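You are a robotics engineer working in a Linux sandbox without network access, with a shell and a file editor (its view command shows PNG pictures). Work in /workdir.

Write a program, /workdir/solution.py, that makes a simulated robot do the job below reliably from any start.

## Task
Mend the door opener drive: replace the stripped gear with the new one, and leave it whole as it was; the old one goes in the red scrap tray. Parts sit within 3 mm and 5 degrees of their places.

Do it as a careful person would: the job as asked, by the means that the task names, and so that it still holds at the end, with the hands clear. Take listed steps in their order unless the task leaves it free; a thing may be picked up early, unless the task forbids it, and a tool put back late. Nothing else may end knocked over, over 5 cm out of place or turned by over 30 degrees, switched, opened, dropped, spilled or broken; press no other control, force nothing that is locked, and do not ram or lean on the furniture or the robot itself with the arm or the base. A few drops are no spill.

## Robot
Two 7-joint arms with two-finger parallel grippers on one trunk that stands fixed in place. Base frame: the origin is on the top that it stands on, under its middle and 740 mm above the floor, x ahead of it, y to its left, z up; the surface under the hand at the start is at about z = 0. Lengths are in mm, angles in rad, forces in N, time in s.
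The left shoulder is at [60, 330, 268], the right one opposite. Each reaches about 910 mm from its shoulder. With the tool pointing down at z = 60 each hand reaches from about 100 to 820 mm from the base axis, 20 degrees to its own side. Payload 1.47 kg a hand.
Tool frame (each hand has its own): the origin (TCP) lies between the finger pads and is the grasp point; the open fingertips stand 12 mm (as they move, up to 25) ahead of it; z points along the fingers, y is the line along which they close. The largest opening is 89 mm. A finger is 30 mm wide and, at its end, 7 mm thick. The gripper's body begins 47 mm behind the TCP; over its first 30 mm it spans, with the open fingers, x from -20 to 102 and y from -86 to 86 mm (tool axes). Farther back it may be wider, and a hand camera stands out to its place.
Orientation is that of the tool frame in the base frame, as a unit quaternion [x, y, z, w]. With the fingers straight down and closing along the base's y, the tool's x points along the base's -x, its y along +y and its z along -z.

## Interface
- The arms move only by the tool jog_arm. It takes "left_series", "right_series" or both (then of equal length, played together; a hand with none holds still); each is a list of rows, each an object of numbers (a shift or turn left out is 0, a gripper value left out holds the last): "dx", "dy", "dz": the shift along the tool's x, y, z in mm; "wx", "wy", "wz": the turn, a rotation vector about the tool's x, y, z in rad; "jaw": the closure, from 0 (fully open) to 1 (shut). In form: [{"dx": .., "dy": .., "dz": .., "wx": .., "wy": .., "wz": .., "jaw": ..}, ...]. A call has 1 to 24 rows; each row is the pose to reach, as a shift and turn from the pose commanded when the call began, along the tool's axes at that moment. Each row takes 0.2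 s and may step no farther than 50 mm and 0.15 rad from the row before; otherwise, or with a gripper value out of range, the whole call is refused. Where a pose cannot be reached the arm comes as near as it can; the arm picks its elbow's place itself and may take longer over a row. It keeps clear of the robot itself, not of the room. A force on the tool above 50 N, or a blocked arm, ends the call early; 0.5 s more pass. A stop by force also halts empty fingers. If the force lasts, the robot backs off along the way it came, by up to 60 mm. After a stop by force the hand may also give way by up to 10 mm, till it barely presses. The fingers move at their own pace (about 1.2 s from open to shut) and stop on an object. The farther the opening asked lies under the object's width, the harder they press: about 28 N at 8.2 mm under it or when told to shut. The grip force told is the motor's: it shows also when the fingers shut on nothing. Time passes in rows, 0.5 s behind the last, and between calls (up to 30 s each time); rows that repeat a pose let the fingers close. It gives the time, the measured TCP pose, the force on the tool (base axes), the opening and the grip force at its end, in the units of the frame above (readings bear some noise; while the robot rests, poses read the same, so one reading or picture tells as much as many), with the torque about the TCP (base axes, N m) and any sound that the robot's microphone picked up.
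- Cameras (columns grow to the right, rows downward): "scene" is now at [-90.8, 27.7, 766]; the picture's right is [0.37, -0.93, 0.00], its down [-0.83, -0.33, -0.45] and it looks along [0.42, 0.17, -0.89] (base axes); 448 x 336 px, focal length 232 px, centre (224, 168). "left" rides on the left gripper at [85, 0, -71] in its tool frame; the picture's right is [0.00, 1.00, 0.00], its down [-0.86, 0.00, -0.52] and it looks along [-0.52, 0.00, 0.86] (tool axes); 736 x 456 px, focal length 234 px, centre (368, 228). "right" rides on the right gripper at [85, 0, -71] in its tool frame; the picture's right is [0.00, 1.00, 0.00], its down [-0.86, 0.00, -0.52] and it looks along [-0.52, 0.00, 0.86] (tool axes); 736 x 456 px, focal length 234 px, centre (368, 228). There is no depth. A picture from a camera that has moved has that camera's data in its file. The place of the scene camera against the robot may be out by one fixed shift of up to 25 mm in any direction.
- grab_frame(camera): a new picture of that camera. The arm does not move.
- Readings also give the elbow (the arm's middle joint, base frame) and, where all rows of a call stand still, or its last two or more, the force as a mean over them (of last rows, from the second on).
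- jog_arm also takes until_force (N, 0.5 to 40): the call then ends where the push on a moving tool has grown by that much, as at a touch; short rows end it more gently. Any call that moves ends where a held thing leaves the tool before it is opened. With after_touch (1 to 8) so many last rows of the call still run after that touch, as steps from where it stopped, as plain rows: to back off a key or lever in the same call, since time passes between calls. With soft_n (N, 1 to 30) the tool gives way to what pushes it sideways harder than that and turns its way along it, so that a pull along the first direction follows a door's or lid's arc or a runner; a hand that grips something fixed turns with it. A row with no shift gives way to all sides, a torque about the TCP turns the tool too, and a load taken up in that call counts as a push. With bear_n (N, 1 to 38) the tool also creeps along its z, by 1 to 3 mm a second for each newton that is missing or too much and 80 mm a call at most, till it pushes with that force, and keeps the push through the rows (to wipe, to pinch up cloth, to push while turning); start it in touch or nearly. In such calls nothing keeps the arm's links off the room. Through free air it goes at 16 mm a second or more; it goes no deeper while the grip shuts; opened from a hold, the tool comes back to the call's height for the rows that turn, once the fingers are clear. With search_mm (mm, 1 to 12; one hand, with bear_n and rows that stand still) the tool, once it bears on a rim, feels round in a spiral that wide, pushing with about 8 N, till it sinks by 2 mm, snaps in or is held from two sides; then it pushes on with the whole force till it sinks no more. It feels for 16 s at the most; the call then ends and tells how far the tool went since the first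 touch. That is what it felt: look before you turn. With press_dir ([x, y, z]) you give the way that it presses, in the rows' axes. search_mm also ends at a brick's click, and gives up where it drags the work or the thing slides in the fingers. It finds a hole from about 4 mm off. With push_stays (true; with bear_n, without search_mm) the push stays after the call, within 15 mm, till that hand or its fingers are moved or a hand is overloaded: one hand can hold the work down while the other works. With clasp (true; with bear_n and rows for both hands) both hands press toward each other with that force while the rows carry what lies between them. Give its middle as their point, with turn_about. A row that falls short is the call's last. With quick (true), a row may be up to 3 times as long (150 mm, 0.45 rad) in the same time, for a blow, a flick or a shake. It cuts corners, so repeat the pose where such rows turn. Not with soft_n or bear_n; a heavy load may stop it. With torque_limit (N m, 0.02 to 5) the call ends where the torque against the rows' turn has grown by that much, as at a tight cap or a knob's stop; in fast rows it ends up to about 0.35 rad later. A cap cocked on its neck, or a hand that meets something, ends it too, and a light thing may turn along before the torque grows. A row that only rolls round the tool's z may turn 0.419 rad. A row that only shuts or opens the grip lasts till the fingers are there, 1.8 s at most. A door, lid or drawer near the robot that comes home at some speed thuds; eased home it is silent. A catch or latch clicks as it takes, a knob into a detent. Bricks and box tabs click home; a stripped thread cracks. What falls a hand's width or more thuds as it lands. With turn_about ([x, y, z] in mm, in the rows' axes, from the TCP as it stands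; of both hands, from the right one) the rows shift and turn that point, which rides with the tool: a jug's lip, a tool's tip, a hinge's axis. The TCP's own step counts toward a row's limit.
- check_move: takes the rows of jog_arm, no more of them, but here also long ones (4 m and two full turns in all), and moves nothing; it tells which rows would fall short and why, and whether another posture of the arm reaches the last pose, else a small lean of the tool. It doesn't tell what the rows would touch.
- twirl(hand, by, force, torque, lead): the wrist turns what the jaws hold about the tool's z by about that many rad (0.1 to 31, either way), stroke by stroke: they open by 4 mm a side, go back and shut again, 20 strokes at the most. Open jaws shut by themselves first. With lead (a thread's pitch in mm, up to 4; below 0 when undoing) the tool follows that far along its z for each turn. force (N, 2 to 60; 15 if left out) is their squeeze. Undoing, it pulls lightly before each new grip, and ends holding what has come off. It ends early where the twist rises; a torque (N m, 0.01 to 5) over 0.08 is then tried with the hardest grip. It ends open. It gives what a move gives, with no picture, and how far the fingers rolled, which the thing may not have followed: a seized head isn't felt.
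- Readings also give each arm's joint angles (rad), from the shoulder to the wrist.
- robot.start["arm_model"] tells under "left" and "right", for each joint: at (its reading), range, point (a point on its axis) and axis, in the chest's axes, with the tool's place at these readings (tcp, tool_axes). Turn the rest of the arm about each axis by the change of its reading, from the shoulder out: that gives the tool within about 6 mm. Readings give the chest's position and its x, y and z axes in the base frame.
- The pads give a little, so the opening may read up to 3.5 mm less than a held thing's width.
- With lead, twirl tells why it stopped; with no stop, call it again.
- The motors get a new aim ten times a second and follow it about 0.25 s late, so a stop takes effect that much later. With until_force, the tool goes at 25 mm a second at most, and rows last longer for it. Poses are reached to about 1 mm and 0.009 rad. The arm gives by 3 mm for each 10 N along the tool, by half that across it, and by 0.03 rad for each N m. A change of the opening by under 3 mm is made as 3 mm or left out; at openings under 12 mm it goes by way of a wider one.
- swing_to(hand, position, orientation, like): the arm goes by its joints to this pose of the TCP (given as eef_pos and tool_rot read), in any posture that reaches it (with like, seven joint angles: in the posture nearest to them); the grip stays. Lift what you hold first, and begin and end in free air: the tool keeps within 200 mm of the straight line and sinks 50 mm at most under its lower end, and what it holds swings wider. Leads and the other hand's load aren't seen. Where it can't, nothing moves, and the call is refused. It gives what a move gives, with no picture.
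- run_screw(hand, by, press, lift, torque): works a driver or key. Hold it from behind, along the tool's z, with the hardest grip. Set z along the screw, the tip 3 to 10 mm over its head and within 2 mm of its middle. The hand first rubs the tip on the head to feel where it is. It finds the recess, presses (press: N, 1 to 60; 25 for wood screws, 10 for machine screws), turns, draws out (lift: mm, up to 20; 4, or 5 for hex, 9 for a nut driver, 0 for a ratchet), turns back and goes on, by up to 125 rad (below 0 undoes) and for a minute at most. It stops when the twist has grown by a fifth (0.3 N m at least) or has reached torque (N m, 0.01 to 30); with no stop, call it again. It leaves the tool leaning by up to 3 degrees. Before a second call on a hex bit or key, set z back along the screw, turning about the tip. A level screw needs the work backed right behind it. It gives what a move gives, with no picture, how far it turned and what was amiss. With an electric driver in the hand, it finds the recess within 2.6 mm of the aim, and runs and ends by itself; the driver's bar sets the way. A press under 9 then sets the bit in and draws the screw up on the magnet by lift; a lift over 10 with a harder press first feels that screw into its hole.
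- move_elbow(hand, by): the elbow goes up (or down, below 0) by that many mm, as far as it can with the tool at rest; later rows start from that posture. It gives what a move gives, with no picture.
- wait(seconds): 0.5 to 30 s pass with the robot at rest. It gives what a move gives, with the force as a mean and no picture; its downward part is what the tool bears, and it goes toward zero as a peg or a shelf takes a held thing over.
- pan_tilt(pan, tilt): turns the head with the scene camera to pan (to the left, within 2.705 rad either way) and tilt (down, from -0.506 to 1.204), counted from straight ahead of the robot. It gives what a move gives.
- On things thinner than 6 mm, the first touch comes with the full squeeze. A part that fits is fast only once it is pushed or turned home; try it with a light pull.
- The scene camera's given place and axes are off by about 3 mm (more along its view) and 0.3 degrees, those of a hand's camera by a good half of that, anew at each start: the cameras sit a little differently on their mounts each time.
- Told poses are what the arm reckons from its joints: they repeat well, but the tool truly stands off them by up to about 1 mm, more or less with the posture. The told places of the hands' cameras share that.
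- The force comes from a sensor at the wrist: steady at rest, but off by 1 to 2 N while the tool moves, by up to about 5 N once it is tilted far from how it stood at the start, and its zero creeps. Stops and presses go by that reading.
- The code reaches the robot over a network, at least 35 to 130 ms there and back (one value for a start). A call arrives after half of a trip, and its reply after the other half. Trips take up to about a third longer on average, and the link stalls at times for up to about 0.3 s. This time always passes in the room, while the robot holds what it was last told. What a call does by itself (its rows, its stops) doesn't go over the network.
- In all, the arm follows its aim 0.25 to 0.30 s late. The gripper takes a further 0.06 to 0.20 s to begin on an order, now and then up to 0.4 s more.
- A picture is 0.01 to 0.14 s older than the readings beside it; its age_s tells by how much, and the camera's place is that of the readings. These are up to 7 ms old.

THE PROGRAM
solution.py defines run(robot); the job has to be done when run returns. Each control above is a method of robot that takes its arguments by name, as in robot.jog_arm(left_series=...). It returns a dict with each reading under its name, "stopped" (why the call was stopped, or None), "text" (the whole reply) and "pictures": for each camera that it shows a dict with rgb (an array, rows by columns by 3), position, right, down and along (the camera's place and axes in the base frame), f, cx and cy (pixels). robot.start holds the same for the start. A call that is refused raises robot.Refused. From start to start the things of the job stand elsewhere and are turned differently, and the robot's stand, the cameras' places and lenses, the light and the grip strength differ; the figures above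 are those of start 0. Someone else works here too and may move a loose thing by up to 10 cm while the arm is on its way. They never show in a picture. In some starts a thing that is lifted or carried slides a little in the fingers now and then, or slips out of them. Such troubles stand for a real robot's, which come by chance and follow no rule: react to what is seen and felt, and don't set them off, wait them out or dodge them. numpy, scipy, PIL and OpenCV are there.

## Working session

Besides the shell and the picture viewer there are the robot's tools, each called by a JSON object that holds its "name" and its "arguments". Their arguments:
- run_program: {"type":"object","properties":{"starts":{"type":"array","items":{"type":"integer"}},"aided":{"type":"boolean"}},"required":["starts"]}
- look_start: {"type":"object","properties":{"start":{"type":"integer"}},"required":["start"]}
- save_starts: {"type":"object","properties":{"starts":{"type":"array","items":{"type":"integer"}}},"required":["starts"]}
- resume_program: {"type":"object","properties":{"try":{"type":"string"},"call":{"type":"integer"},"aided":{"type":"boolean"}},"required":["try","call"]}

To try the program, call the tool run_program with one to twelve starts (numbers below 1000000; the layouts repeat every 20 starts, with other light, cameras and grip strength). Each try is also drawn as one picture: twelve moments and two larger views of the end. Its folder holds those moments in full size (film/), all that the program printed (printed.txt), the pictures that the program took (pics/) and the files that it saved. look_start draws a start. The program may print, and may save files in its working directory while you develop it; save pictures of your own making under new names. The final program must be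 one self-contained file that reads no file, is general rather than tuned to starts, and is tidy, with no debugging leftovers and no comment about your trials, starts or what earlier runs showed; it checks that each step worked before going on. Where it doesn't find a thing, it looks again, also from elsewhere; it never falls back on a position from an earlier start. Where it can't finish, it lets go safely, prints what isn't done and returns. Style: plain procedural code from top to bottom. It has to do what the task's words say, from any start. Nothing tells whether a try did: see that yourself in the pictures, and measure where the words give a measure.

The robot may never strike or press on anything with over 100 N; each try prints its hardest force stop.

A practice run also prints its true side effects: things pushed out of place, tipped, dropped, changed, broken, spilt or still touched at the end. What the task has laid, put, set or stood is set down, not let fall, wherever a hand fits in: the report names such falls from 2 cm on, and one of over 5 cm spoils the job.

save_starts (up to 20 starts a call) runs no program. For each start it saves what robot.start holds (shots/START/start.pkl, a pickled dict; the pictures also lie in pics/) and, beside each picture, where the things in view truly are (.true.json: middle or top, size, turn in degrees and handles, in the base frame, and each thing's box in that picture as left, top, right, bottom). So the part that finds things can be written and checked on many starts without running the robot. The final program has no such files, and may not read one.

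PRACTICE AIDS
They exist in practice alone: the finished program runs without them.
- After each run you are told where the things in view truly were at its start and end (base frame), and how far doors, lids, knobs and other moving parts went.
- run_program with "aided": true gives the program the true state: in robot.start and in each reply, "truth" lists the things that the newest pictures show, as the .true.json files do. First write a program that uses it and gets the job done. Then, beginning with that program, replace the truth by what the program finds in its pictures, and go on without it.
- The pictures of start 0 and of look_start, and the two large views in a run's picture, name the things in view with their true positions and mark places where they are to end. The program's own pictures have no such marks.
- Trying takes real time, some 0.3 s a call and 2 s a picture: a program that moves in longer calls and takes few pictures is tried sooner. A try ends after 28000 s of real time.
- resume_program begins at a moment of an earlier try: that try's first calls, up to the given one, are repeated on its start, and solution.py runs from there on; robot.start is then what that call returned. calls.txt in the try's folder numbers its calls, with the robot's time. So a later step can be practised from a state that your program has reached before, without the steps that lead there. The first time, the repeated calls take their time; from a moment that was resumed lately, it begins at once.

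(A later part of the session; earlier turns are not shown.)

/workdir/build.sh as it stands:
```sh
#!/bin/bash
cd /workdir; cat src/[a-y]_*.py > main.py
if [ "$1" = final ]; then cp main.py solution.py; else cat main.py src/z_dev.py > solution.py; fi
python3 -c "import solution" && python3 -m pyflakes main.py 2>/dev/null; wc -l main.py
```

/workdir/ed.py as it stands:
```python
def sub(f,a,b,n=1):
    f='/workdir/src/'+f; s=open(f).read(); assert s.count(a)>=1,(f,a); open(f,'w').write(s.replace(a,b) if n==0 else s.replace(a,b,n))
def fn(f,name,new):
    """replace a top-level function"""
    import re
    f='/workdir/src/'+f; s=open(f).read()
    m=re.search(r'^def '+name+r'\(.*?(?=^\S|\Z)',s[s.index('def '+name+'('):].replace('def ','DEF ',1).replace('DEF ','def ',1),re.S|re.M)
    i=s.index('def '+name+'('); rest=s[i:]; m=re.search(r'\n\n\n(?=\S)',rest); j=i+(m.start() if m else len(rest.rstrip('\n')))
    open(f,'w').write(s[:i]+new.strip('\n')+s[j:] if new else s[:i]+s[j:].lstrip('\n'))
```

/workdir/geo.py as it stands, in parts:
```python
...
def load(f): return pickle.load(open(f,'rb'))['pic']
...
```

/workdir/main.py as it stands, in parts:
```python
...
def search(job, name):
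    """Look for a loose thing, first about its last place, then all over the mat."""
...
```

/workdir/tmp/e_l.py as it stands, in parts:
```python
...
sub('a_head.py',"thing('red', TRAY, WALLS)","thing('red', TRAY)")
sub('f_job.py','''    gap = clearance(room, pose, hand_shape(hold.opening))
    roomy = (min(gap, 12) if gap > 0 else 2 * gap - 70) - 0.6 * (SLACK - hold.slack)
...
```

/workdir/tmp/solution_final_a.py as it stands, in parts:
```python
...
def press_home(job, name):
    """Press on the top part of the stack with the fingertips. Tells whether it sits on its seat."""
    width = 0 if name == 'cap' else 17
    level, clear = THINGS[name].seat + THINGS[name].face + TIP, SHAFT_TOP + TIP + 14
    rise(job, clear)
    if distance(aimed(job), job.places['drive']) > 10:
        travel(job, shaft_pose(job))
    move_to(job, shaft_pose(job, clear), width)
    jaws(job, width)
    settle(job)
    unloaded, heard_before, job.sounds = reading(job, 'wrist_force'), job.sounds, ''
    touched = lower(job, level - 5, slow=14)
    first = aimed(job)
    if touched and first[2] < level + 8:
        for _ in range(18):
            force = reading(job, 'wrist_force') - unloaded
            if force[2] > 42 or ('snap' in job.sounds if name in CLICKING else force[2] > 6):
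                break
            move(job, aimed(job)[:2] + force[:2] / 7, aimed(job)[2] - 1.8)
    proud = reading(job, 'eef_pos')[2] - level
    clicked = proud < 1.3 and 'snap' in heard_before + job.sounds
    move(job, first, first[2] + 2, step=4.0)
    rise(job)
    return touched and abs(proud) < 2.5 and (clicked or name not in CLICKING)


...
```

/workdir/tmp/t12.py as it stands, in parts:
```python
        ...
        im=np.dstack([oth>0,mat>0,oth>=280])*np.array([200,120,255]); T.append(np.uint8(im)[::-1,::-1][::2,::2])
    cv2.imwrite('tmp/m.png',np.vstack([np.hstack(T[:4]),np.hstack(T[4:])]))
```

{"name": "run_program", "arguments": {"starts": [120,121,122,123,124,125,126,127,128,129,130,131]}}

```text
start 120: the program ran to its end; ended at 401 s after 256 calls; force stops 0; side effects: none; picture: runs/033_start120/film.png
truly, at the start (base frame, mm): new gear middle [361.0, 436.0, 15.0], turned 72.0 degrees; blue limit pinion middle [380.0, 250.0, 82.0], turned -90.0 degrees; bearing bridge middle [380.0, 250.0, 75.0], turned -90.0 degrees; red shaft cap middle [380.0, 250.0, 97.0], turned -90.0 degrees; stripped gear middle [380.0, 250.0, 37.0], turned -90.0 degrees; scrap tray top [261.0, -35.0, 4.0], turned -121.0 degrees; red scrap tray middle [261.0, -35.0, 13.0], turned -121.0 degrees; leaflet middle [641.0, 255.0, 133.0], turned -93.0 degrees
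truly, at the end (base frame, mm): new gear middle [380.0, 250.0, 37.0], turned 72.0 degrees; blue limit pinion middle [380.0, 249.0, 82.0], turned -90.0 degrees; bearing bridge middle [380.0, 250.0, 75.0], turned -90.0 degrees; red shaft cap middle [380.0, 250.0, 97.0], turned -90.0 degrees; stripped gear middle [261.0, -35.0, 19.0], turned -100.0 degrees; scrap tray top [261.0, -35.0, 4.0], turned -121.0 degrees; leaflet middle [641.0, 255.0, 133.0], turned -93.0 degrees; red scrap tray middle [261.0, -35.0, 13.0], turned -121.0 degrees
The drive is mended, and the stripped gear lies in the tray.

start 121: the program ran to its end; ended at 398 s after 255 calls; force stops 0; side effects: none; picture: runs/033_start121/film.png
truly, at the start (base frame, mm): new gear middle [423.0, 243.0, 15.0], turned -30.0 degrees; blue limit pinion middle [380.0, 0.0, 82.0], turned -90.0 degrees; bearing bridge middle [380.0, 0.0, 75.0], turned -90.0 degrees; red shaft cap middle [380.0, 0.0, 97.0], turned -90.0 degrees; stripped gear middle [380.0, 0.0, 37.0], turned -90.0 degrees; scrap tray top [227.0, -231.0, 4.0], turned -76.0 degrees; leaflet middle [617.0, 37.0, 133.0], turned -88.0 degrees; red scrap tray middle [227.0, -231.0, 13.0], turned -76.0 degrees
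truly, at the end (base frame, mm): new gear middle [380.0, 0.0, 37.0], turned -21.0 degrees; bearing bridge middle [380.0, 0.0, 75.0], turned -90.0 degrees; red shaft cap middle [380.0, 0.0, 97.0], turned -90.0 degrees; stripped gear middle [227.0, -230.0, 19.0], turned -113.0 degrees; scrap tray top [227.0, -231.0, 4.0], turned -76.0 degrees; leaflet middle [617.0, 37.0, 133.0], turned -88.0 degrees; red scrap tray middle [227.0, -231.0, 13.0], turned -76.0 degrees
The drive is mended, and the stripped gear lies in the tray.

start 122: the program ran to its end; ended at 425 s after 259 calls; force stops 0; side effects: none; picture: runs/033_start122/film.png
truly, at the start (base frame, mm): new gear middle [306.0, 555.0, 15.0], turned -43.0 degrees; blue limit pinion middle [280.0, 300.0, 82.0], turned -90.0 degrees; bearing bridge middle [280.0, 300.0, 75.0], turned -90.0 degrees; red shaft cap middle [280.0, 300.0, 97.0], turned -90.0 degrees; stripped gear middle [280.0, 300.0, 37.0], turned -90.0 degrees; scrap tray top [330.0, -58.0, 4.0], turned -124.0 degrees; leaflet middle [511.0, 302.0, 133.0], turned -83.0 degrees; red scrap tray middle [330.0, -58.0, 13.0], turned -124.0 degrees
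truly, at the end (base frame, mm): new gear middle [280.0, 300.0, 37.0], turned -44.0 degrees; blue limit pinion middle [280.0, 300.0, 82.0], turned -89.0 degrees; bearing bridge middle [280.0, 300.0, 75.0], turned -90.0 degrees; red shaft cap middle [280.0, 300.0, 97.0], turned -89.0 degrees; stripped gear middle [330.0, -57.0, 19.0], turned -95.0 degrees; scrap tray top [330.0, -58.0, 4.0], turned -124.0 degrees; leaflet middle [511.0, 302.0, 133.0], turned -83.0 degrees; red scrap tray middle [330.0, -58.0, 13.0], turned -124.0 degrees
The drive is mended, and the stripped gear lies in the tray.

start 123: the program ran to its end; ended at 390 s after 251 calls; force stops 0; side effects: none; picture: runs/033_start123/film.png
truly, at the start (base frame, mm): new gear middle [338.0, 488.0, 15.0], turned -161.0 degrees; blue limit pinion middle [380.0, 300.0, 82.0], turned -90.0 degrees; bearing bridge middle [380.0, 300.0, 75.0], turned -90.0 degrees; red shaft cap middle [380.0, 300.0, 97.0], turned -90.0 degrees; stripped gear middle [380.0, 300.0, 37.0], turned -90.0 degrees; scrap tray top [434.0, -49.0, 4.0], turned -110.0 degrees; red scrap tray middle [434.0, -49.0, 13.0], turned -110.0 degrees; leaflet middle [595.0, 318.0, 133.0], turned -91.0 degrees
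truly, at the end (base frame, mm): new gear middle [380.0, 300.0, 37.0], turned -166.0 degrees; bearing bridge middle [380.0, 300.0, 75.0], turned -90.0 degrees; red shaft cap middle [380.0, 300.0, 97.0], turned -89.0 degrees; stripped gear middle [434.0, -43.0, 19.0], turned -85.0 degrees; scrap tray top [434.0, -49.0, 4.0], turned -110.0 degrees; leaflet middle [595.0, 318.0, 133.0], turned -91.0 degrees; red scrap tray middle [434.0, -49.0, 13.0], turned -110.0 degrees
The drive is mended, and the stripped gear lies in the tray.

start 124: the program ran to its end; ended at 511 s after 315 calls; force stops 0; side effects: none; picture: runs/033_start124/film.png
truly, at the start (base frame, mm): new gear middle [181.0, 217.0, 15.0], turned 52.0 degrees; blue limit pinion middle [330.0, 150.0, 82.0], turned -90.0 degrees; bearing bridge middle [330.0, 150.0, 75.0], turned -90.0 degrees; red shaft cap middle [330.0, 150.0, 97.0], turned -90.0 degrees; stripped gear middle [330.0, 150.0, 37.0], turned -90.0 degrees; scrap tray top [343.0, -215.0, 4.0], turned -111.0 degrees; leaflet middle [548.0, 83.0, 133.0], turned -90.0 degrees; red scrap tray middle [343.0, -215.0, 13.0], turned -111.0 degrees
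truly, at the end (base frame, mm): new gear middle [330.0, 150.0, 37.0], turned 20.0 degrees; blue limit pinion middle [330.0, 150.0, 82.0], turned -91.0 degrees; bearing bridge middle [330.0, 150.0, 75.0], turned -90.0 degrees; red shaft cap middle [330.0, 150.0, 97.0], turned -91.0 degrees; stripped gear middle [343.0, -213.0, 19.0], turned -102.0 degrees; scrap tray top [343.0, -215.0, 4.0], turned -111.0 degrees; leaflet middle [548.0, 83.0, 133.0], turned -90.0 degrees; red scrap tray middle [343.0, -215.0, 13.0], turned -111.0 degrees
The drive is mended, and the stripped gear lies in the tray.

start 125: the program ran to its end; ended at 422 s after 277 calls; force stops 0; side effects: none; picture: runs/033_start125/film.png
truly, at the start (base frame, mm): new gear middle [351.0, 359.0, 15.0], turned -125.0 degrees; blue limit pinion middle [330.0, 50.0, 82.0], turned -90.0 degrees; bearing bridge middle [330.0, 50.0, 75.0], turned -90.0 degrees; red shaft cap middle [330.0, 50.0, 97.0], turned -90.0 degrees; stripped gear middle [330.0, 50.0, 37.0], turned -90.0 degrees; scrap tray top [335.0, -312.0, 4.0], turned -56.0 degrees; leaflet middle [536.0, 170.0, 133.0], turned -87.0 degrees; red scrap tray middle [335.0, -312.0, 13.0], turned -56.0 degrees
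truly, at the end (base frame, mm): new gear middle [330.0, 50.0, 37.0], turned -165.0 degrees; bearing bridge middle [330.0, 50.0, 75.0], turned -90.0 degrees; red shaft cap middle [330.0, 50.0, 97.0], turned -107.0 degrees; stripped gear middle [336.0, -312.0, 19.0], turned -92.0 degrees; scrap tray top [335.0, -312.0, 4.0], turned -56.0 degrees; leaflet middle [536.0, 170.0, 133.0], turned -87.0 degrees; red scrap tray middle [335.0, -312.0, 13.0], turned -56.0 degrees
The drive is mended, and the stripped gear lies in the tray.

start 126: the program ran to its end; ended at 444 s after 279 calls; force stops 0; side effects: none; picture: runs/033_start126/film.png
truly, at the start (base frame, mm): new gear middle [489.0, 219.0, 15.0], turned -77.0 degrees; blue limit pinion middle [380.0, 0.0, 82.0], turned -90.0 degrees; bearing bridge middle [380.0, 0.0, 75.0], turned -90.0 degrees; red shaft cap middle [380.0, 0.0, 97.0], turned -90.0 degrees; stripped gear middle [380.0, 0.0, 37.0], turned -90.0 degrees; scrap tray top [228.0, -202.0, 4.0], turned -70.0 degrees; red scrap tray middle [228.0, -202.0, 13.0], turned -70.0 degrees; leaflet middle [656.0, -74.0, 133.0], turned -90.0 degrees
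truly, at the end (base frame, mm): new gear middle [380.0, 0.0, 37.0], turned -77.0 degrees; bearing bridge middle [380.0, 0.0, 75.0], turned -90.0 degrees; red shaft cap middle [380.0, 0.0, 97.0], turned -88.0 degrees; stripped gear middle [230.0, -202.0, 19.0], turned -112.0 degrees; scrap tray top [228.0, -202.0, 4.0], turned -70.0 degrees; leaflet middle [656.0, -74.0, 133.0], turned -90.0 degrees; red scrap tray middle [228.0, -202.0, 13.0], turned -70.0 degrees
the pinion is no longer where it was
The drive is mended, and the stripped gear lies in the tray.

start 127: the program ran to its end; ended at 467 s after 302 calls; force stops 1, the hardest at 52 N; side effects: none; picture: runs/033_start127/film.png
truly, at the start (base frame, mm): new gear middle [425.0, 261.0, 15.0], turned -15.0 degrees; blue limit pinion middle [380.0, 0.0, 82.0], turned -90.0 degrees; bearing bridge middle [380.0, 0.0, 75.0], turned -90.0 degrees; red shaft cap middle [380.0, 0.0, 97.0], turned -90.0 degrees; stripped gear middle [380.0, 0.0, 37.0], turned -90.0 degrees; scrap tray top [186.0, -196.0, 4.0], turned -107.0 degrees; leaflet middle [606.0, 67.0, 133.0], turned -89.0 degrees; red scrap tray middle [186.0, -196.0, 13.0], turned -107.0 degrees
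truly, at the end (base frame, mm): new gear middle [380.0, 0.0, 37.0], turned -15.0 degrees; blue limit pinion middle [380.0, 0.0, 82.0], turned -89.0 degrees; bearing bridge middle [380.0, 0.0, 75.0], turned -90.0 degrees; red shaft cap middle [380.0, 0.0, 97.0], turned 45.0 degrees; stripped gear middle [184.0, -195.0, 19.0], turned -116.0 degrees; scrap tray top [186.0, -196.0, 4.0], turned -107.0 degrees; leaflet middle [606.0, 67.0, 133.0], turned -89.0 degrees; red scrap tray middle [186.0, -196.0, 13.0], turned -107.0 degrees
the left arm did not get where it was sent: stopped in row 1 (left hand): the force on the tool passed its limit at 52 N (the readings are from after the stop); the commanded pose is now the measured one
The drive is mended, and the stripped gear lies in the tray.

start 128: the program ran to its end; ended at 401 s after 272 calls; force stops 0; side effects: none; picture: runs/033_start128/film.png
truly, at the start (base frame, mm): new gear middle [446.0, 272.0, 15.0], turned -134.0 degrees; blue limit pinion middle [380.0, 100.0, 82.0], turned -90.0 degrees; bearing bridge middle [380.0, 100.0, 75.0], turned -90.0 degrees; red shaft cap middle [380.0, 100.0, 97.0], turned -90.0 degrees; stripped gear middle [380.0, 100.0, 37.0], turned -90.0 degrees; scrap tray top [335.0, -248.0, 4.0], turned -114.0 degrees; red scrap tray middle [335.0, -248.0, 13.0], turned -114.0 degrees; leaflet middle [659.0, 122.0, 133.0], turned -88.0 degrees
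truly, at the end (base frame, mm): new gear middle [380.0, 100.0, 37.0], turned 163.0 degrees; bearing bridge middle [380.0, 100.0, 75.0], turned -90.0 degrees; red shaft cap middle [380.0, 100.0, 97.0], turned -90.0 degrees; stripped gear middle [328.0, -244.0, 19.0], turned -105.0 degrees; scrap tray top [335.0, -248.0, 4.0], turned -114.0 degrees; leaflet middle [659.0, 122.0, 133.0], turned -88.0 degrees; red scrap tray middle [335.0, -248.0, 13.0], turned -114.0 degrees
the new gear is no longer where it was
The drive is mended, and the stripped gear lies in the tray.

start 129: the program ran to its end; ended at 407 s after 255 calls; force stops 0; side effects: none; picture: runs/033_start129/film.png
truly, at the start (base frame, mm): new gear middle [303.0, 529.0, 15.0], turned -7.0 degrees; blue limit pinion middle [330.0, 300.0, 82.0], turned -90.0 degrees; bearing bridge middle [330.0, 300.0, 75.0], turned -90.0 degrees; red shaft cap middle [330.0, 300.0, 97.0], turned -90.0 degrees; stripped gear middle [330.0, 300.0, 37.0], turned -90.0 degrees; scrap tray top [177.0, -9.0, 4.0], turned -76.0 degrees; leaflet middle [595.0, 320.0, 133.0], turned -92.0 degrees; red scrap tray middle [177.0, -9.0, 13.0], turned -76.0 degrees
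truly, at the end (base frame, mm): new gear middle [330.0, 300.0, 37.0], turned -9.0 degrees; bearing bridge middle [330.0, 300.0, 75.0], turned -90.0 degrees; red shaft cap middle [330.0, 300.0, 97.0], turned -90.0 degrees; stripped gear middle [178.0, -8.0, 19.0], turned -110.0 degrees; scrap tray top [177.0, -9.0, 4.0], turned -76.0 degrees; leaflet middle [595.0, 320.0, 133.0], turned -92.0 degrees; red scrap tray middle [177.0, -9.0, 13.0], turned -76.0 degrees
The drive is mended, and the stripped gear lies in the tray.

start 130: the program ran to its end; ended at 388 s after 253 calls; force stops 0; side effects: none; picture: runs/033_start130/film.png
truly, at the start (base frame, mm): new gear middle [325.0, 491.0, 15.0], turned 89.0 degrees; blue limit pinion middle [330.0, 300.0, 82.0], turned -90.0 degrees; bearing bridge middle [330.0, 300.0, 75.0], turned -90.0 degrees; red shaft cap middle [330.0, 300.0, 97.0], turned -90.0 degrees; stripped gear middle [330.0, 300.0, 37.0], turned -90.0 degrees; scrap tray top [228.0, 10.0, 4.0], turned -121.0 degrees; red scrap tray middle [228.0, 10.0, 13.0], turned -121.0 degrees; leaflet middle [615.0, 392.0, 133.0], turned -93.0 degrees
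truly, at the end (base frame, mm): new gear middle [330.0, 300.0, 37.0], turned 88.0 degrees; bearing bridge middle [330.0, 300.0, 75.0], turned -90.0 degrees; red shaft cap middle [330.0, 300.0, 97.0], turned -90.0 degrees; stripped gear middle [228.0, 11.0, 19.0], turned -102.0 degrees; scrap tray top [228.0, 10.0, 4.0], turned -121.0 degrees; leaflet middle [615.0, 392.0, 133.0], turned -93.0 degrees; red scrap tray middle [228.0, 10.0, 13.0], turned -121.0 degrees
The drive is mended, and the stripped gear lies in the tray.

start 131: the program ran to its end; ended at 418 s after 259 calls; force stops 0; side effects: none; picture: runs/033_start131/film.png
truly, at the start (base frame, mm): new gear middle [287.0, 279.0, 15.0], turned 67.0 degrees; blue limit pinion middle [330.0, 50.0, 82.0], turned -90.0 degrees; bearing bridge middle [330.0, 50.0, 75.0], turned -90.0 degrees; red shaft cap middle [330.0, 50.0, 97.0], turned -90.0 degrees; stripped gear middle [330.0, 50.0, 37.0], turned -90.0 degrees; scrap tray top [235.0, -246.0, 4.0], turned -102.0 degrees; leaflet middle [607.0, 45.0, 133.0], turned -88.0 degrees; red scrap tray middle [235.0, -246.0, 13.0], turned -102.0 degrees
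truly, at the end (base frame, mm): new gear middle [330.0, 50.0, 37.0], turned 65.0 degrees; bearing bridge middle [330.0, 50.0, 75.0], turned -90.0 degrees; red shaft cap middle [330.0, 50.0, 97.0], turned -90.0 degrees; stripped gear middle [233.0, -245.0, 19.0], turned -114.0 degrees; scrap tray top [235.0, -246.0, 4.0], turned -102.0 degrees; leaflet middle [607.0, 45.0, 133.0], turned -88.0 degrees; red scrap tray middle [235.0, -246.0, 13.0], turned -102.0 degrees
The drive is mended, and the stripped gear lies in the tray.
```

```bash
cd /workdir; ls runs/033_start127 runs/033_start127/film | tr '\n' ' '; ls runs/033_start127/pics | tail -4; head -3 runs/033_start127/calls.txt | cut -c1-250; grep -n -i "limit\|stopp" runs/033_start127/calls.txt | grep -v "as was asked" | cut -c1-260 | head
```

```text
runs/033_start127: calls.txt film film.png pics printed.txt solution.py  runs/033_start127/film: 00_0s.png 01_27s.png 02_48s.png 03_72s.png 04_100s.png 05_129s.png 06_153s.png 07_209s.png 08_260s.png 09_327s.png 10_385s.png 11_467s.png 318_left.json
318_left.png
323_left.json
323_left.png
1 1.4 s jog_arm
2 3.8 s swing_to
3 4.5 s jog_arm
```

```bash
cd /workdir && python3 - <<'E'
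import json,glob,numpy as np
L=[l.split() for l in open('runs/033_start127/calls.txt')]
g=[l for l in L if l[3]=='grab_frame']
fs=sorted(glob.glob('runs/033_start127/pics/*_left.json'))
print(len(g),len(fs))
for f,l in zip(fs[-len(g):],g):
    d=json.load(open(f)); print(l[0],l[1],np.round(d['position']).astype(int),end=' | ')
print(); print(' '.join(l[0]+':'+l[1]+l[3][0] for l in L[225:]))
E
```

```text
41 42
6 10.0 [329 585 392] | 8 12.2 [329 365 391] | 10 14.3 [310 144 391] | 12 17.1 [304 -78 391] | 14 20.9 [379  83 256] | 16 21.8 [379  84 236] | 19 23.4 [377  85 223] | 31 44.1 [240 124 102] | 34 47.6 [239 124 224] | 45 68.2 [375 231  99] | 48 72.2 [375 231 223] | 62 97.3 [269 260  99] | 65 100.5 [269 261 224] | 77 125.7 [236  30  98] | 80 128.9 [237  30 224] | 89 144.4 [ 221 -121  224] | 94 152.8 [ 221 -119  118] | 97 155.8 [ 222 -118  223] | 98 155.9 [ 222 -118  223] | 102 162.1 [424 341 223] | 105 167.8 [423 349 141] | 111 174.3 [425 345 114] | 132 226.9 [235  31 224] | 136 233.9 [234  30 126] | 141 239.3 [234  30  98] | 161 273.1 [267 260 224] | 165 280.0 [266 262 127] | 170 285.4 [268 260 100] | 192 317.2 [373 230 223] | 196 324.2 [372 230 126] | 201 329.6 [373 230  99] | 219 355.6 [238 124 224] | 223 362.6 [238 124 126] | 228 368.0 [238 125  98] | 257 405.3 [379  85 273] | 263 411.9 [379  93 161] | 268 417.6 [509 -37 224] | 272 424.9 [ 378 -166  162] | 276 429.3 [438 -59 224] | 279 431.1 [440 -60 218] | 284 436.7 [441 -60 189] | 
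226:366.6j 227:367.9j 228:368.0g 229:369.0j 230:372.4j 231:374.6j 232:376.3j 233:378.3j 234:385.1j 235:386.4j 236:387.3j 237:388.6j 238:389.4j 239:391.3j 240:392.1j 241:392.9j 242:393.6j 243:394.4j 244:395.2j 245:395.9j 246:396.7j 247:397.4j 248:398.2j 249:399.0j 250:399.8j 251:400.5j 252:401.5j 253:402.7j 254:403.7j 255:403.8c 256:405.2j 257:405.3g 258:405.6c 259:406.6j 260:407.3j 261:408.1j 262:411.9j 263:411.9g 264:412.0c 265:413.4j 266:416.8j 267:417.5j 268:417.6g 269:417.7c 270:421.0j 271:424.8j 272:424.9g 273:425.9c 274:427.2j 275:429.2j 276:429.3g 277:430.1j 278:431.1j 279:431.1g 280:431.9j 281:433.7j 282:435.1j 283:436.6j 284:436.7g 285:437.7j 286:438.9j 287:443.8j 288:445.4j 289:447.3j 290:453.7j 291:455.0j 292:456.0j 293:457.2j 294:458.0j 295:459.8j 296:460.6j 297:461.3j 298:462.1j 299:462.9j 300:464.0j 301:464.8j 302:466.7j
```

```bash
cd /workdir && cat > tmp/s8.py <<'E'
import glob,re,sys,numpy as np,collections
R=collections.defaultdict(list)
for f in sorted(sum((glob.glob('runs/%s_*/log.txt'%r) for r in sys.argv[1:]),[])):
    L=open(f).read().split('\n')
    def F(l): return np.array(re.search(r'F \[(.*?)\]',l).group(1).split(),float)
    for i,l in enumerate(L):
        if l.startswith('=='): name=' '.join(l.split()[1:-1]); early=False
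        if 'snap' in l and 'press_home' not in l: early=True
        if 'lower<press_home' in l: seq=[]; snap=None; l0=l
        elif re.search(r'\d press_home [lr]',l) and 'lower<press_home' in ''.join(L[max(0,i-22):i]) and name in('cap','bridge'):
            seq.append(F(l))
            if 'snap' in l and snap is None: snap=len(seq)
        if l.startswith('   home') and name in('cap','bridge'):
            s=np.array(seq); R[name].append((f[5:17],early,snap,s[:,2].max(),np.linalg.norm(s,axis=1).max(),np.diff(s[:-1,2]).max() if len(s)>2 else 0,l.split()[-1]))
for k,v in R.items():
    a=np.array([x[3:6] for x in v if x[2]]); print(k,len(v),'snapped',len(a),'Fz',np.percentile(a[:,0],[0,50,90,100]).round(),'norm',np.percentile(a[:,1],[50,90,100]).round(),'step',np.percentile(a[:,2],[50,90,100]).round())
    for x in v:
        if not x[2]: print('   no snap',x[0],'early',x[1],'Fz %.0f norm %.0f step %.0f'%x[3:6],x[6])
E
python3 tmp/s8.py 025 028 029 030 031 032
```

```text
bridge 47 snapped 47 Fz [17. 23. 29. 32.] norm [24. 30. 33.] step [5. 6. 6.]
cap 54 snapped 53 Fz [11. 20. 25. 28.] norm [21. 25. 29.] step [5. 5. 6.]
   no snap 031_start96/ early True Fz 45 norm 46 step 5 True
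```

```bash
cd /workdir && python3 - <<'E'
from ed import *
sub('f_job.py',"if force[2] > 42 or (","if force[2] > 38 or (")
E
./build.sh final && cp solution.py tmp/solution_final_b.py && diff tmp/solution_final_a.py solution.py
```

```text
1234 main.py
1116c1116
<             if force[2] > 42 or ('snap' in job.sounds if name in CLICKING else force[2] > 6):
---
>             if force[2] > 38 or ('snap' in job.sounds if name in CLICKING else force[2] > 6):
```

{"name": "run_program", "arguments": {"starts": [132,133,134,135,136,137,138,139,140,141,142,143]}}

```text
start 132: the program ran to its end; ended at 465 s after 279 calls; force stops 0; side effects: none; picture: runs/034_start132/film.png
truly, at the start (base frame, mm): new gear middle [336.0, 473.0, 15.0], turned -109.0 degrees; blue limit pinion middle [330.0, 300.0, 82.0], turned -90.0 degrees; bearing bridge middle [330.0, 300.0, 75.0], turned -90.0 degrees; red shaft cap middle [330.0, 300.0, 97.0], turned -90.0 degrees; stripped gear middle [330.0, 300.0, 37.0], turned -90.0 degrees; scrap tray top [197.0, -7.0, 4.0], turned -53.0 degrees; leaflet middle [614.0, 403.0, 133.0], turned -91.0 degrees; red scrap tray middle [197.0, -7.0, 13.0], turned -53.0 degrees
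truly, at the end (base frame, mm): new gear middle [330.0, 300.0, 37.0], turned -109.0 degrees; bearing bridge middle [330.0, 300.0, 75.0], turned -90.0 degrees; red shaft cap middle [330.0, 300.0, 97.0], turned -90.0 degrees; stripped gear middle [198.0, -6.0, 19.0], turned -107.0 degrees; scrap tray top [197.0, -7.0, 4.0], turned -53.0 degrees; leaflet middle [614.0, 403.0, 133.0], turned -91.0 degrees; red scrap tray middle [197.0, -7.0, 13.0], turned -53.0 degrees
the pinion is no longer where it was
The drive is mended, and the stripped gear lies in the tray.

start 133: the program ran to its end; ended at 491 s after 297 calls; force stops 0; side effects: none; picture: runs/034_start133/film.png
truly, at the start (base frame, mm): new gear middle [182.0, 203.0, 15.0], turned 171.0 degrees; blue limit pinion middle [330.0, 200.0, 82.0], turned -90.0 degrees; bearing bridge middle [330.0, 200.0, 75.0], turned -90.0 degrees; red shaft cap middle [330.0, 200.0, 97.0], turned -90.0 degrees; stripped gear middle [330.0, 200.0, 37.0], turned -90.0 degrees; scrap tray top [169.0, 1.0, 4.0], turned -67.0 degrees; red scrap tray middle [169.0, 1.0, 13.0], turned -67.0 degrees; leaflet middle [589.0, 119.0, 133.0], turned -88.0 degrees; ear defenders middle [600.0, 750.0, 41.0], turned -70.0 degrees
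truly, at the end (base frame, mm): new gear middle [330.0, 200.0, 37.0], turned 156.0 degrees; bearing bridge middle [330.0, 200.0, 75.0], turned -90.0 degrees; red shaft cap middle [330.0, 200.0, 97.0], turned -91.0 degrees; stripped gear middle [168.0, 0.0, 19.0], turned -112.0 degrees; scrap tray top [169.0, 1.0, 4.0], turned -67.0 degrees; leaflet middle [589.0, 119.0, 133.0], turned -88.0 degrees; red scrap tray middle [169.0, 1.0, 13.0], turned -67.0 degrees
The drive is mended, and the stripped gear lies in the tray.

start 134: the program ran to its end; ended at 487 s after 320 calls; force stops 0; side effects: none; picture: runs/034_start134/film.png
truly, at the start (base frame, mm): new gear middle [259.0, 227.0, 15.0], turned 30.0 degrees; blue limit pinion middle [330.0, 50.0, 82.0], turned -90.0 degrees; bearing bridge middle [330.0, 50.0, 75.0], turned -90.0 degrees; red shaft cap middle [330.0, 50.0, 97.0], turned -90.0 degrees; stripped gear middle [330.0, 50.0, 37.0], turned -90.0 degrees; scrap tray top [247.0, -243.0, 4.0], turned -113.0 degrees; leaflet middle [598.0, -1.0, 133.0], turned -92.0 degrees; red scrap tray middle [247.0, -243.0, 13.0], turned -113.0 degrees
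truly, at the end (base frame, mm): new gear middle [330.0, 50.0, 37.0], turned 29.0 degrees; blue limit pinion middle [330.0, 50.0, 82.0], turned -90.0 degrees; bearing bridge middle [330.0, 50.0, 75.0], turned -90.0 degrees; red shaft cap middle [330.0, 50.0, 97.0], turned 28.0 degrees; stripped gear middle [246.0, -243.0, 19.0], turned -112.0 degrees; scrap tray top [247.0, -243.0, 4.0], turned -113.0 degrees; leaflet middle [598.0, -1.0, 133.0], turned -92.0 degrees; red scrap tray middle [247.0, -243.0, 13.0], turned -113.0 degrees
the cap is no longer where it was
The drive is mended, and the stripped gear lies in the tray.

start 135: the program ran to its end; ended at 447 s after 282 calls; force stops 0; side effects: none; picture: runs/034_start135/film.png
truly, at the start (base frame, mm): new gear middle [469.0, 255.0, 15.0], turned -111.0 degrees; blue limit pinion middle [380.0, 0.0, 82.0], turned -90.0 degrees; bearing bridge middle [380.0, 0.0, 75.0], turned -90.0 degrees; red shaft cap middle [380.0, 0.0, 97.0], turned -90.0 degrees; stripped gear middle [380.0, 0.0, 37.0], turned -90.0 degrees; scrap tray top [261.0, -323.0, 4.0], turned -71.0 degrees; leaflet middle [654.0, 72.0, 133.0], turned -93.0 degrees; red scrap tray middle [261.0, -323.0, 13.0], turned -71.0 degrees
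truly, at the end (base frame, mm): new gear middle [380.0, 0.0, 37.0], turned -102.0 degrees; bearing bridge middle [380.0, 0.0, 75.0], turned -90.0 degrees; red shaft cap middle [380.0, 0.0, 97.0], turned -89.0 degrees; stripped gear middle [255.0, -298.0, 19.0], turned -105.0 degrees; scrap tray top [261.0, -323.0, 4.0], turned -71.0 degrees; leaflet middle [654.0, 72.0, 133.0], turned -93.0 degrees; red scrap tray middle [261.0, -323.0, 13.0], turned -71.0 degrees
the collar is no longer where it was
The drive is mended, and the stripped gear lies in the tray.

start 136: the program ran to its end; ended at 518 s after 326 calls; force stops 0; side effects: none; picture: runs/034_start136/film.png
truly, at the start (base frame, mm): new gear middle [426.0, 309.0, 15.0], turned -20.0 degrees; blue limit pinion middle [380.0, 100.0, 82.0], turned -90.0 degrees; bearing bridge middle [380.0, 100.0, 75.0], turned -90.0 degrees; red shaft cap middle [380.0, 100.0, 97.0], turned -90.0 degrees; stripped gear middle [380.0, 100.0, 37.0], turned -90.0 degrees; scrap tray top [179.0, -88.0, 4.0], turned -122.0 degrees; leaflet middle [648.0, 170.0, 133.0], turned -89.0 degrees; red scrap tray middle [179.0, -88.0, 13.0], turned -122.0 degrees
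truly, at the end (base frame, mm): new gear middle [380.0, 100.0, 37.0], turned -15.0 degrees; blue limit pinion middle [380.0, 100.0, 82.0], turned -90.0 degrees; bearing bridge middle [380.0, 100.0, 75.0], turned -90.0 degrees; red shaft cap middle [380.0, 100.0, 97.0], turned -90.0 degrees; stripped gear middle [182.0, -88.0, 19.0], turned -114.0 degrees; scrap tray top [179.0, -88.0, 4.0], turned -122.0 degrees; leaflet middle [648.0, 170.0, 133.0], turned -89.0 degrees; red scrap tray middle [179.0, -88.0, 13.0], turned -122.0 degrees
the bridge is no longer where it was
The drive is mended, and the stripped gear lies in the tray.

start 137: the program ran to its end; ended at 396 s after 254 calls; force stops 0; side effects: none; picture: runs/034_start137/film.png
truly, at the start (base frame, mm): new gear middle [415.0, 517.0, 15.0], turned 76.0 degrees; blue limit pinion middle [380.0, 200.0, 82.0], turned -90.0 degrees; bearing bridge middle [380.0, 200.0, 75.0], turned -90.0 degrees; red shaft cap middle [380.0, 200.0, 97.0], turned -90.0 degrees; stripped gear middle [380.0, 200.0, 37.0], turned -90.0 degrees; scrap tray top [220.0, -37.0, 4.0], turned -69.0 degrees; red scrap tray middle [220.0, -37.0, 13.0], turned -69.0 degrees; leaflet middle [625.0, 211.0, 133.0], turned -78.0 degrees; ear defenders middle [650.0, 750.0, 41.0], turned -70.0 degrees
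truly, at the end (base frame, mm): new gear middle [380.0, 200.0, 37.0], turned 75.0 degrees; bearing bridge middle [380.0, 200.0, 75.0], turned -90.0 degrees; red shaft cap middle [380.0, 200.0, 97.0], turned -90.0 degrees; stripped gear middle [220.0, -35.0, 19.0], turned -106.0 degrees; scrap tray top [220.0, -37.0, 4.0], turned -69.0 degrees; leaflet middle [625.0, 211.0, 133.0], turned -78.0 degrees; red scrap tray middle [220.0, -37.0, 13.0], turned -69.0 degrees
The drive is mended, and the stripped gear lies in the tray.

start 138: the program ran to its end; ended at 438 s after 278 calls; force stops 0; side effects: none; picture: runs/034_start138/film.png
truly, at the start (base frame, mm): new gear middle [214.0, 49.0, 15.0], turned 126.0 degrees; blue limit pinion middle [330.0, 150.0, 82.0], turned -90.0 degrees; bearing bridge middle [330.0, 150.0, 75.0], turned -90.0 degrees; red shaft cap middle [330.0, 150.0, 97.0], turned -90.0 degrees; stripped gear middle [330.0, 150.0, 37.0], turned -90.0 degrees; scrap tray top [333.0, -171.0, 4.0], turned -55.0 degrees; leaflet middle [559.0, 222.0, 133.0], turned -81.0 degrees; red scrap tray middle [333.0, -171.0, 13.0], turned -55.0 degrees
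truly, at the end (base frame, mm): new gear middle [330.0, 150.0, 37.0], turned 156.0 degrees; blue limit pinion middle [330.0, 150.0, 82.0], turned 120.0 degrees; bearing bridge middle [330.0, 150.0, 75.0], turned -90.0 degrees; red shaft cap middle [330.0, 150.0, 97.0], turned -91.0 degrees; stripped gear middle [333.0, -170.0, 19.0], turned -101.0 degrees; scrap tray top [333.0, -171.0, 4.0], turned -55.0 degrees; leaflet middle [559.0, 222.0, 133.0], turned -81.0 degrees; red scrap tray middle [333.0, -171.0, 13.0], turned -55.0 degrees
the pinion is no longer where it was
The drive is mended, and the stripped gear lies in the tray.

start 139: the program ran to its end; ended at 461 s after 275 calls; force stops 0; side effects: none; picture: runs/034_start139/film.png
truly, at the start (base frame, mm): new gear middle [213.0, 244.0, 15.0], turned 102.0 degrees; blue limit pinion middle [380.0, 100.0, 82.0], turned -90.0 degrees; bearing bridge middle [380.0, 100.0, 75.0], turned -90.0 degrees; red shaft cap middle [380.0, 100.0, 97.0], turned -90.0 degrees; stripped gear middle [380.0, 100.0, 37.0], turned -90.0 degrees; scrap tray top [273.0, -198.0, 4.0], turned -99.0 degrees; red scrap tray middle [273.0, -198.0, 13.0], turned -99.0 degrees; leaflet middle [649.0, 159.0, 133.0], turned -93.0 degrees
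truly, at the end (base frame, mm): new gear middle [380.0, 100.0, 37.0], turned 103.0 degrees; bearing bridge middle [380.0, 100.0, 75.0], turned -90.0 degrees; red shaft cap middle [380.0, 100.0, 97.0], turned -90.0 degrees; stripped gear middle [274.0, -197.0, 19.0], turned -108.0 degrees; scrap tray top [273.0, -198.0, 4.0], turned -99.0 degrees; leaflet middle [649.0, 159.0, 133.0], turned -93.0 degrees; red scrap tray middle [273.0, -198.0, 13.0], turned -99.0 degrees
The drive is mended, and the stripped gear lies in the tray.

start 140: the program ran to its end; ended at 424 s after 257 calls; force stops 0; side effects: none; picture: runs/034_start140/film.png
truly, at the start (base frame, mm): new gear middle [361.0, 436.0, 15.0], turned 72.0 degrees; blue limit pinion middle [380.0, 250.0, 82.0], turned -90.0 degrees; bearing bridge middle [380.0, 250.0, 75.0], turned -90.0 degrees; red shaft cap middle [380.0, 250.0, 97.0], turned -90.0 degrees; stripped gear middle [380.0, 250.0, 37.0], turned -90.0 degrees; scrap tray top [261.0, -35.0, 4.0], turned -121.0 degrees; red scrap tray middle [261.0, -35.0, 13.0], turned -121.0 degrees; leaflet middle [641.0, 255.0, 133.0], turned -93.0 degrees
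truly, at the end (base frame, mm): new gear middle [380.0, 250.0, 37.0], turned 73.0 degrees; bearing bridge middle [380.0, 250.0, 75.0], turned -90.0 degrees; red shaft cap middle [380.0, 250.0, 97.0], turned -90.0 degrees; stripped gear middle [261.0, -35.0, 19.0], turned -101.0 degrees; scrap tray top [261.0, -35.0, 4.0], turned -121.0 degrees; leaflet middle [641.0, 255.0, 133.0], turned -93.0 degrees; red scrap tray middle [261.0, -35.0, 13.0], turned -121.0 degrees
The drive is mended, and the stripped gear lies in the tray.

start 141: the program ran to its end; ended at 387 s after 251 calls; force stops 0; side effects: none; picture: runs/034_start141/film.png
truly, at the start (base frame, mm): new gear middle [423.0, 243.0, 15.0], turned -30.0 degrees; blue limit pinion middle [380.0, 0.0, 82.0], turned -90.0 degrees; bearing bridge middle [380.0, 0.0, 75.0], turned -90.0 degrees; red shaft cap middle [380.0, 0.0, 97.0], turned -90.0 degrees; stripped gear middle [380.0, 0.0, 37.0], turned -90.0 degrees; scrap tray top [227.0, -231.0, 4.0], turned -76.0 degrees; leaflet middle [617.0, 37.0, 133.0], turned -88.0 degrees; red scrap tray middle [227.0, -231.0, 13.0], turned -76.0 degrees
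truly, at the end (base frame, mm): new gear middle [380.0, 0.0, 37.0], turned -32.0 degrees; bearing bridge middle [380.0, 0.0, 75.0], turned -90.0 degrees; red shaft cap middle [380.0, 0.0, 97.0], turned -90.0 degrees; stripped gear middle [226.0, -230.0, 19.0], turned -113.0 degrees; scrap tray top [227.0, -231.0, 4.0], turned -76.0 degrees; leaflet middle [617.0, 37.0, 133.0], turned -88.0 degrees; red scrap tray middle [227.0, -231.0, 13.0], turned -76.0 degrees
The drive is mended, and the stripped gear lies in the tray.

start 142: the program ran to its end; ended at 403 s after 251 calls; force stops 0; side effects: none; picture: runs/034_start142/film.png
truly, at the start (base frame, mm): new gear middle [306.0, 555.0, 15.0], turned -43.0 degrees; blue limit pinion middle [280.0, 300.0, 82.0], turned -90.0 degrees; bearing bridge middle [280.0, 300.0, 75.0], turned -90.0 degrees; red shaft cap middle [280.0, 300.0, 97.0], turned -90.0 degrees; stripped gear middle [280.0, 300.0, 37.0], turned -90.0 degrees; scrap tray top [330.0, -58.0, 4.0], turned -124.0 degrees; leaflet middle [511.0, 302.0, 133.0], turned -83.0 degrees; red scrap tray middle [330.0, -58.0, 13.0], turned -124.0 degrees
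truly, at the end (base frame, mm): new gear middle [280.0, 300.0, 37.0], turned -44.0 degrees; bearing bridge middle [280.0, 300.0, 75.0], turned -90.0 degrees; red shaft cap middle [280.0, 300.0, 97.0], turned -90.0 degrees; stripped gear middle [329.0, -60.0, 19.0], turned -94.0 degrees; scrap tray top [330.0, -58.0, 4.0], turned -124.0 degrees; leaflet middle [511.0, 302.0, 133.0], turned -83.0 degrees; red scrap tray middle [330.0, -58.0, 13.0], turned -124.0 degrees
The drive is mended, and the stripped gear lies in the tray.

start 143: the program ran to its end; ended at 417 s after 265 calls; force stops 0; side effects: none; picture: runs/034_start143/film.png
truly, at the start (base frame, mm): new gear middle [338.0, 488.0, 15.0], turned -161.0 degrees; blue limit pinion middle [380.0, 300.0, 82.0], turned -90.0 degrees; bearing bridge middle [380.0, 300.0, 75.0], turned -90.0 degrees; red shaft cap middle [380.0, 300.0, 97.0], turned -90.0 degrees; stripped gear middle [380.0, 300.0, 37.0], turned -90.0 degrees; scrap tray top [434.0, -49.0, 4.0], turned -110.0 degrees; red scrap tray middle [434.0, -49.0, 13.0], turned -110.0 degrees; leaflet middle [595.0, 318.0, 133.0], turned -91.0 degrees
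truly, at the end (base frame, mm): new gear middle [380.0, 300.0, 37.0], turned -165.0 degrees; bearing bridge middle [380.0, 300.0, 75.0], turned -90.0 degrees; red shaft cap middle [380.0, 300.0, 97.0], turned -90.0 degrees; stripped gear middle [432.0, -50.0, 19.0], turned -85.0 degrees; scrap tray top [434.0, -49.0, 4.0], turned -110.0 degrees; leaflet middle [595.0, 318.0, 133.0], turned -91.0 degrees; red scrap tray middle [434.0, -49.0, 13.0], turned -110.0 degrees
the stripped gear slipped out of the fingers
The drive is mended, and the stripped gear lies in the tray.
```

```bash
cd /workdir; python3 - <<'E'
import glob,json,cv2,numpy as np
T=[]
for s in range(132,144):
    f=sorted(glob.glob(f'runs/034_start{s}/film/*.png'))[-1]; im=cv2.imread(f); h,w=im.shape[:2]
    im=cv2.resize(im[int(.18*h):int(.72*h),int(.1*w):int(.85*w)],(420,227),interpolation=cv2.INTER_CUBIC); cv2.putText(im,str(s),(4,18),0,.6,(0,255,255),2); T.append(im)
cv2.imwrite('tmp/m.png',np.vstack([np.hstack(T[i:i+3]) for i in range(0,12,3)]))
L=[l.split() for l in open('runs/034_start143/calls.txt')]; g=[l for l in L if l[3]=='grab_frame']
fs=sorted(glob.glob('runs/034_start143/pics/*_left.json')+glob.glob('runs/034_start143/pics/*_right.json')); fs=[f for f in fs if '/000_' not in f]
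for f,l in list(zip(fs,g))[14:26]: print(l[0],l[1],f[-14:-5],np.round(json.load(open(f))['position']).astype(int))
E
```

```text
83 138.1 /103_left [191 151 224]
101 172.6 /124_left [432 -35 224]
107 182.6 /131_left [425  36 118]
110 185.7 /134_left [424  37 224]
111 185.8 /135_left [424  36 224]
114 190.7 /139_left [333 573 224]
117 197.2 /142_left [333 573 142]
122 202.7 /148_left [333 572 114]
144 240.0 /173_left [188 149 225]
148 247.0 /177_left [188 149 126]
153 252.4 /183_left [189 149  98]
172 285.7 /204_left [264  92 224]
```

View /workdir/tmp/m.png

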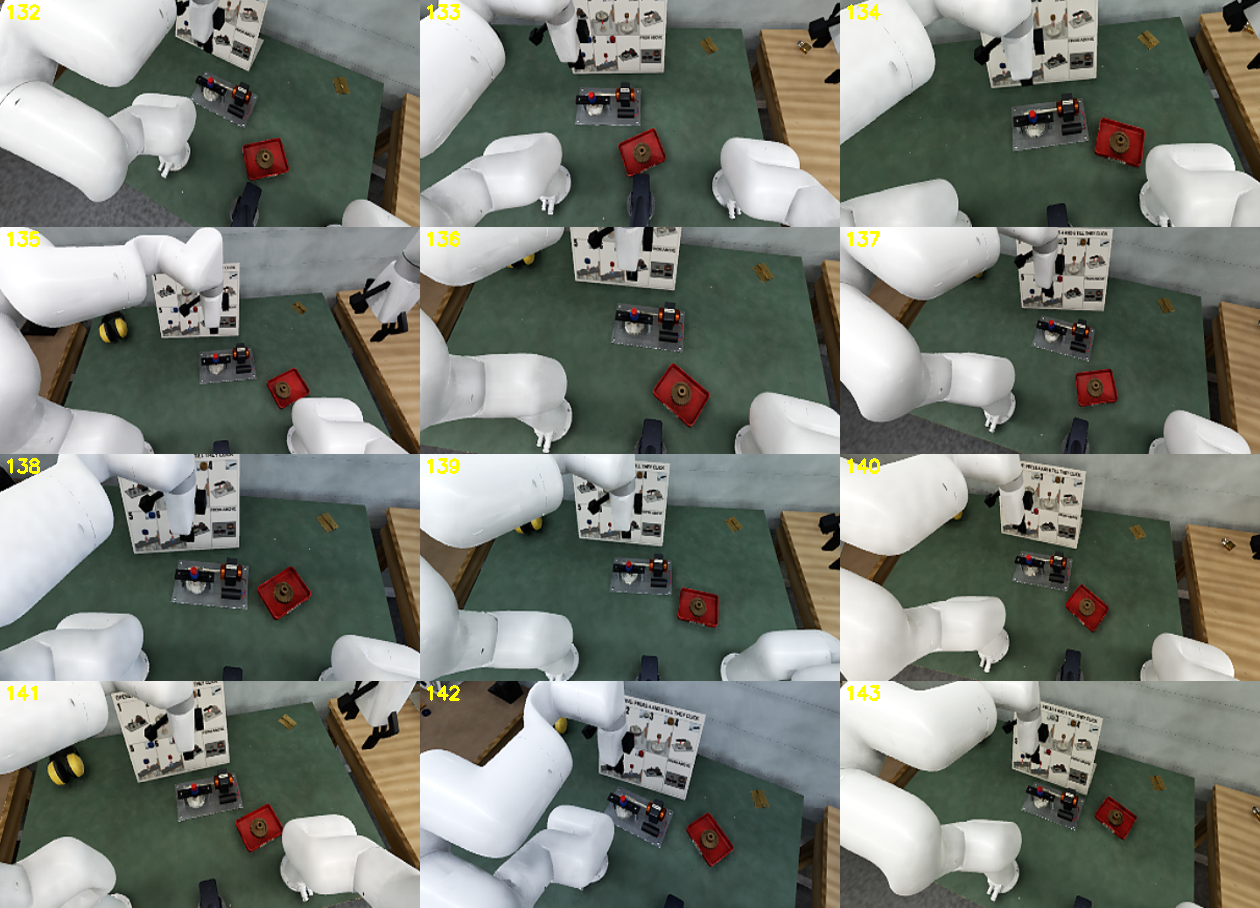

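```bash
cd /workdir && cmp solution.py runs/034_start143/solution.py && cmp solution.py main.py && echo same && grep -cE "open\(|pickle|truth|mode\.txt" solution.py; tail -24 solution.py
```

```text
same
0
    job = SimpleNamespace(
        robot=robot, last=start, sounds='', hand='left',
        bases={hand: np.add(start['arm_model'][hand]['point'][0], start['chest position'])[:2] for hand in REST},
        aim={hand: np.zeros(5) for hand in REST}, axes={},      # each hand's commanded pose
        held=None, hold=None, offset=None,                      # the part in the fingers, and how it sits there
        misread={},                                             # the camera's error on each part in the fingers
        places={}, on_shaft=STACK + ['stripped gear'],
        mat=None, others=None,                                  # maps: bare mat, and the height of other things
        failed_poses=[], failed_grips=[])                       # the hand's poses and the part's tilts at setbacks
    steps = [(name, 'mat') for name in STACK] + [('stripped gear', 'tray')]
    steps += [(name, 'shaft') for name in ['new gear'] + STACK[::-1]]
    try:
        for hand in ('right', 'left'):
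            job.hand = hand
            take_posture(job)
        survey(job)
        measure_drive(job)
        while steps:
            bring(job, *steps[0])
            steps.pop(0)
        print('The drive is mended, and the stripped gear lies in the tray.')
    except (Unfinished, Setback, robot.Refused) as reason:
        print(f'Stopped: {reason}. Not done:', ', '.join(f'{name} to the {goal}' for name, goal in steps))
    withdraw(job)
```

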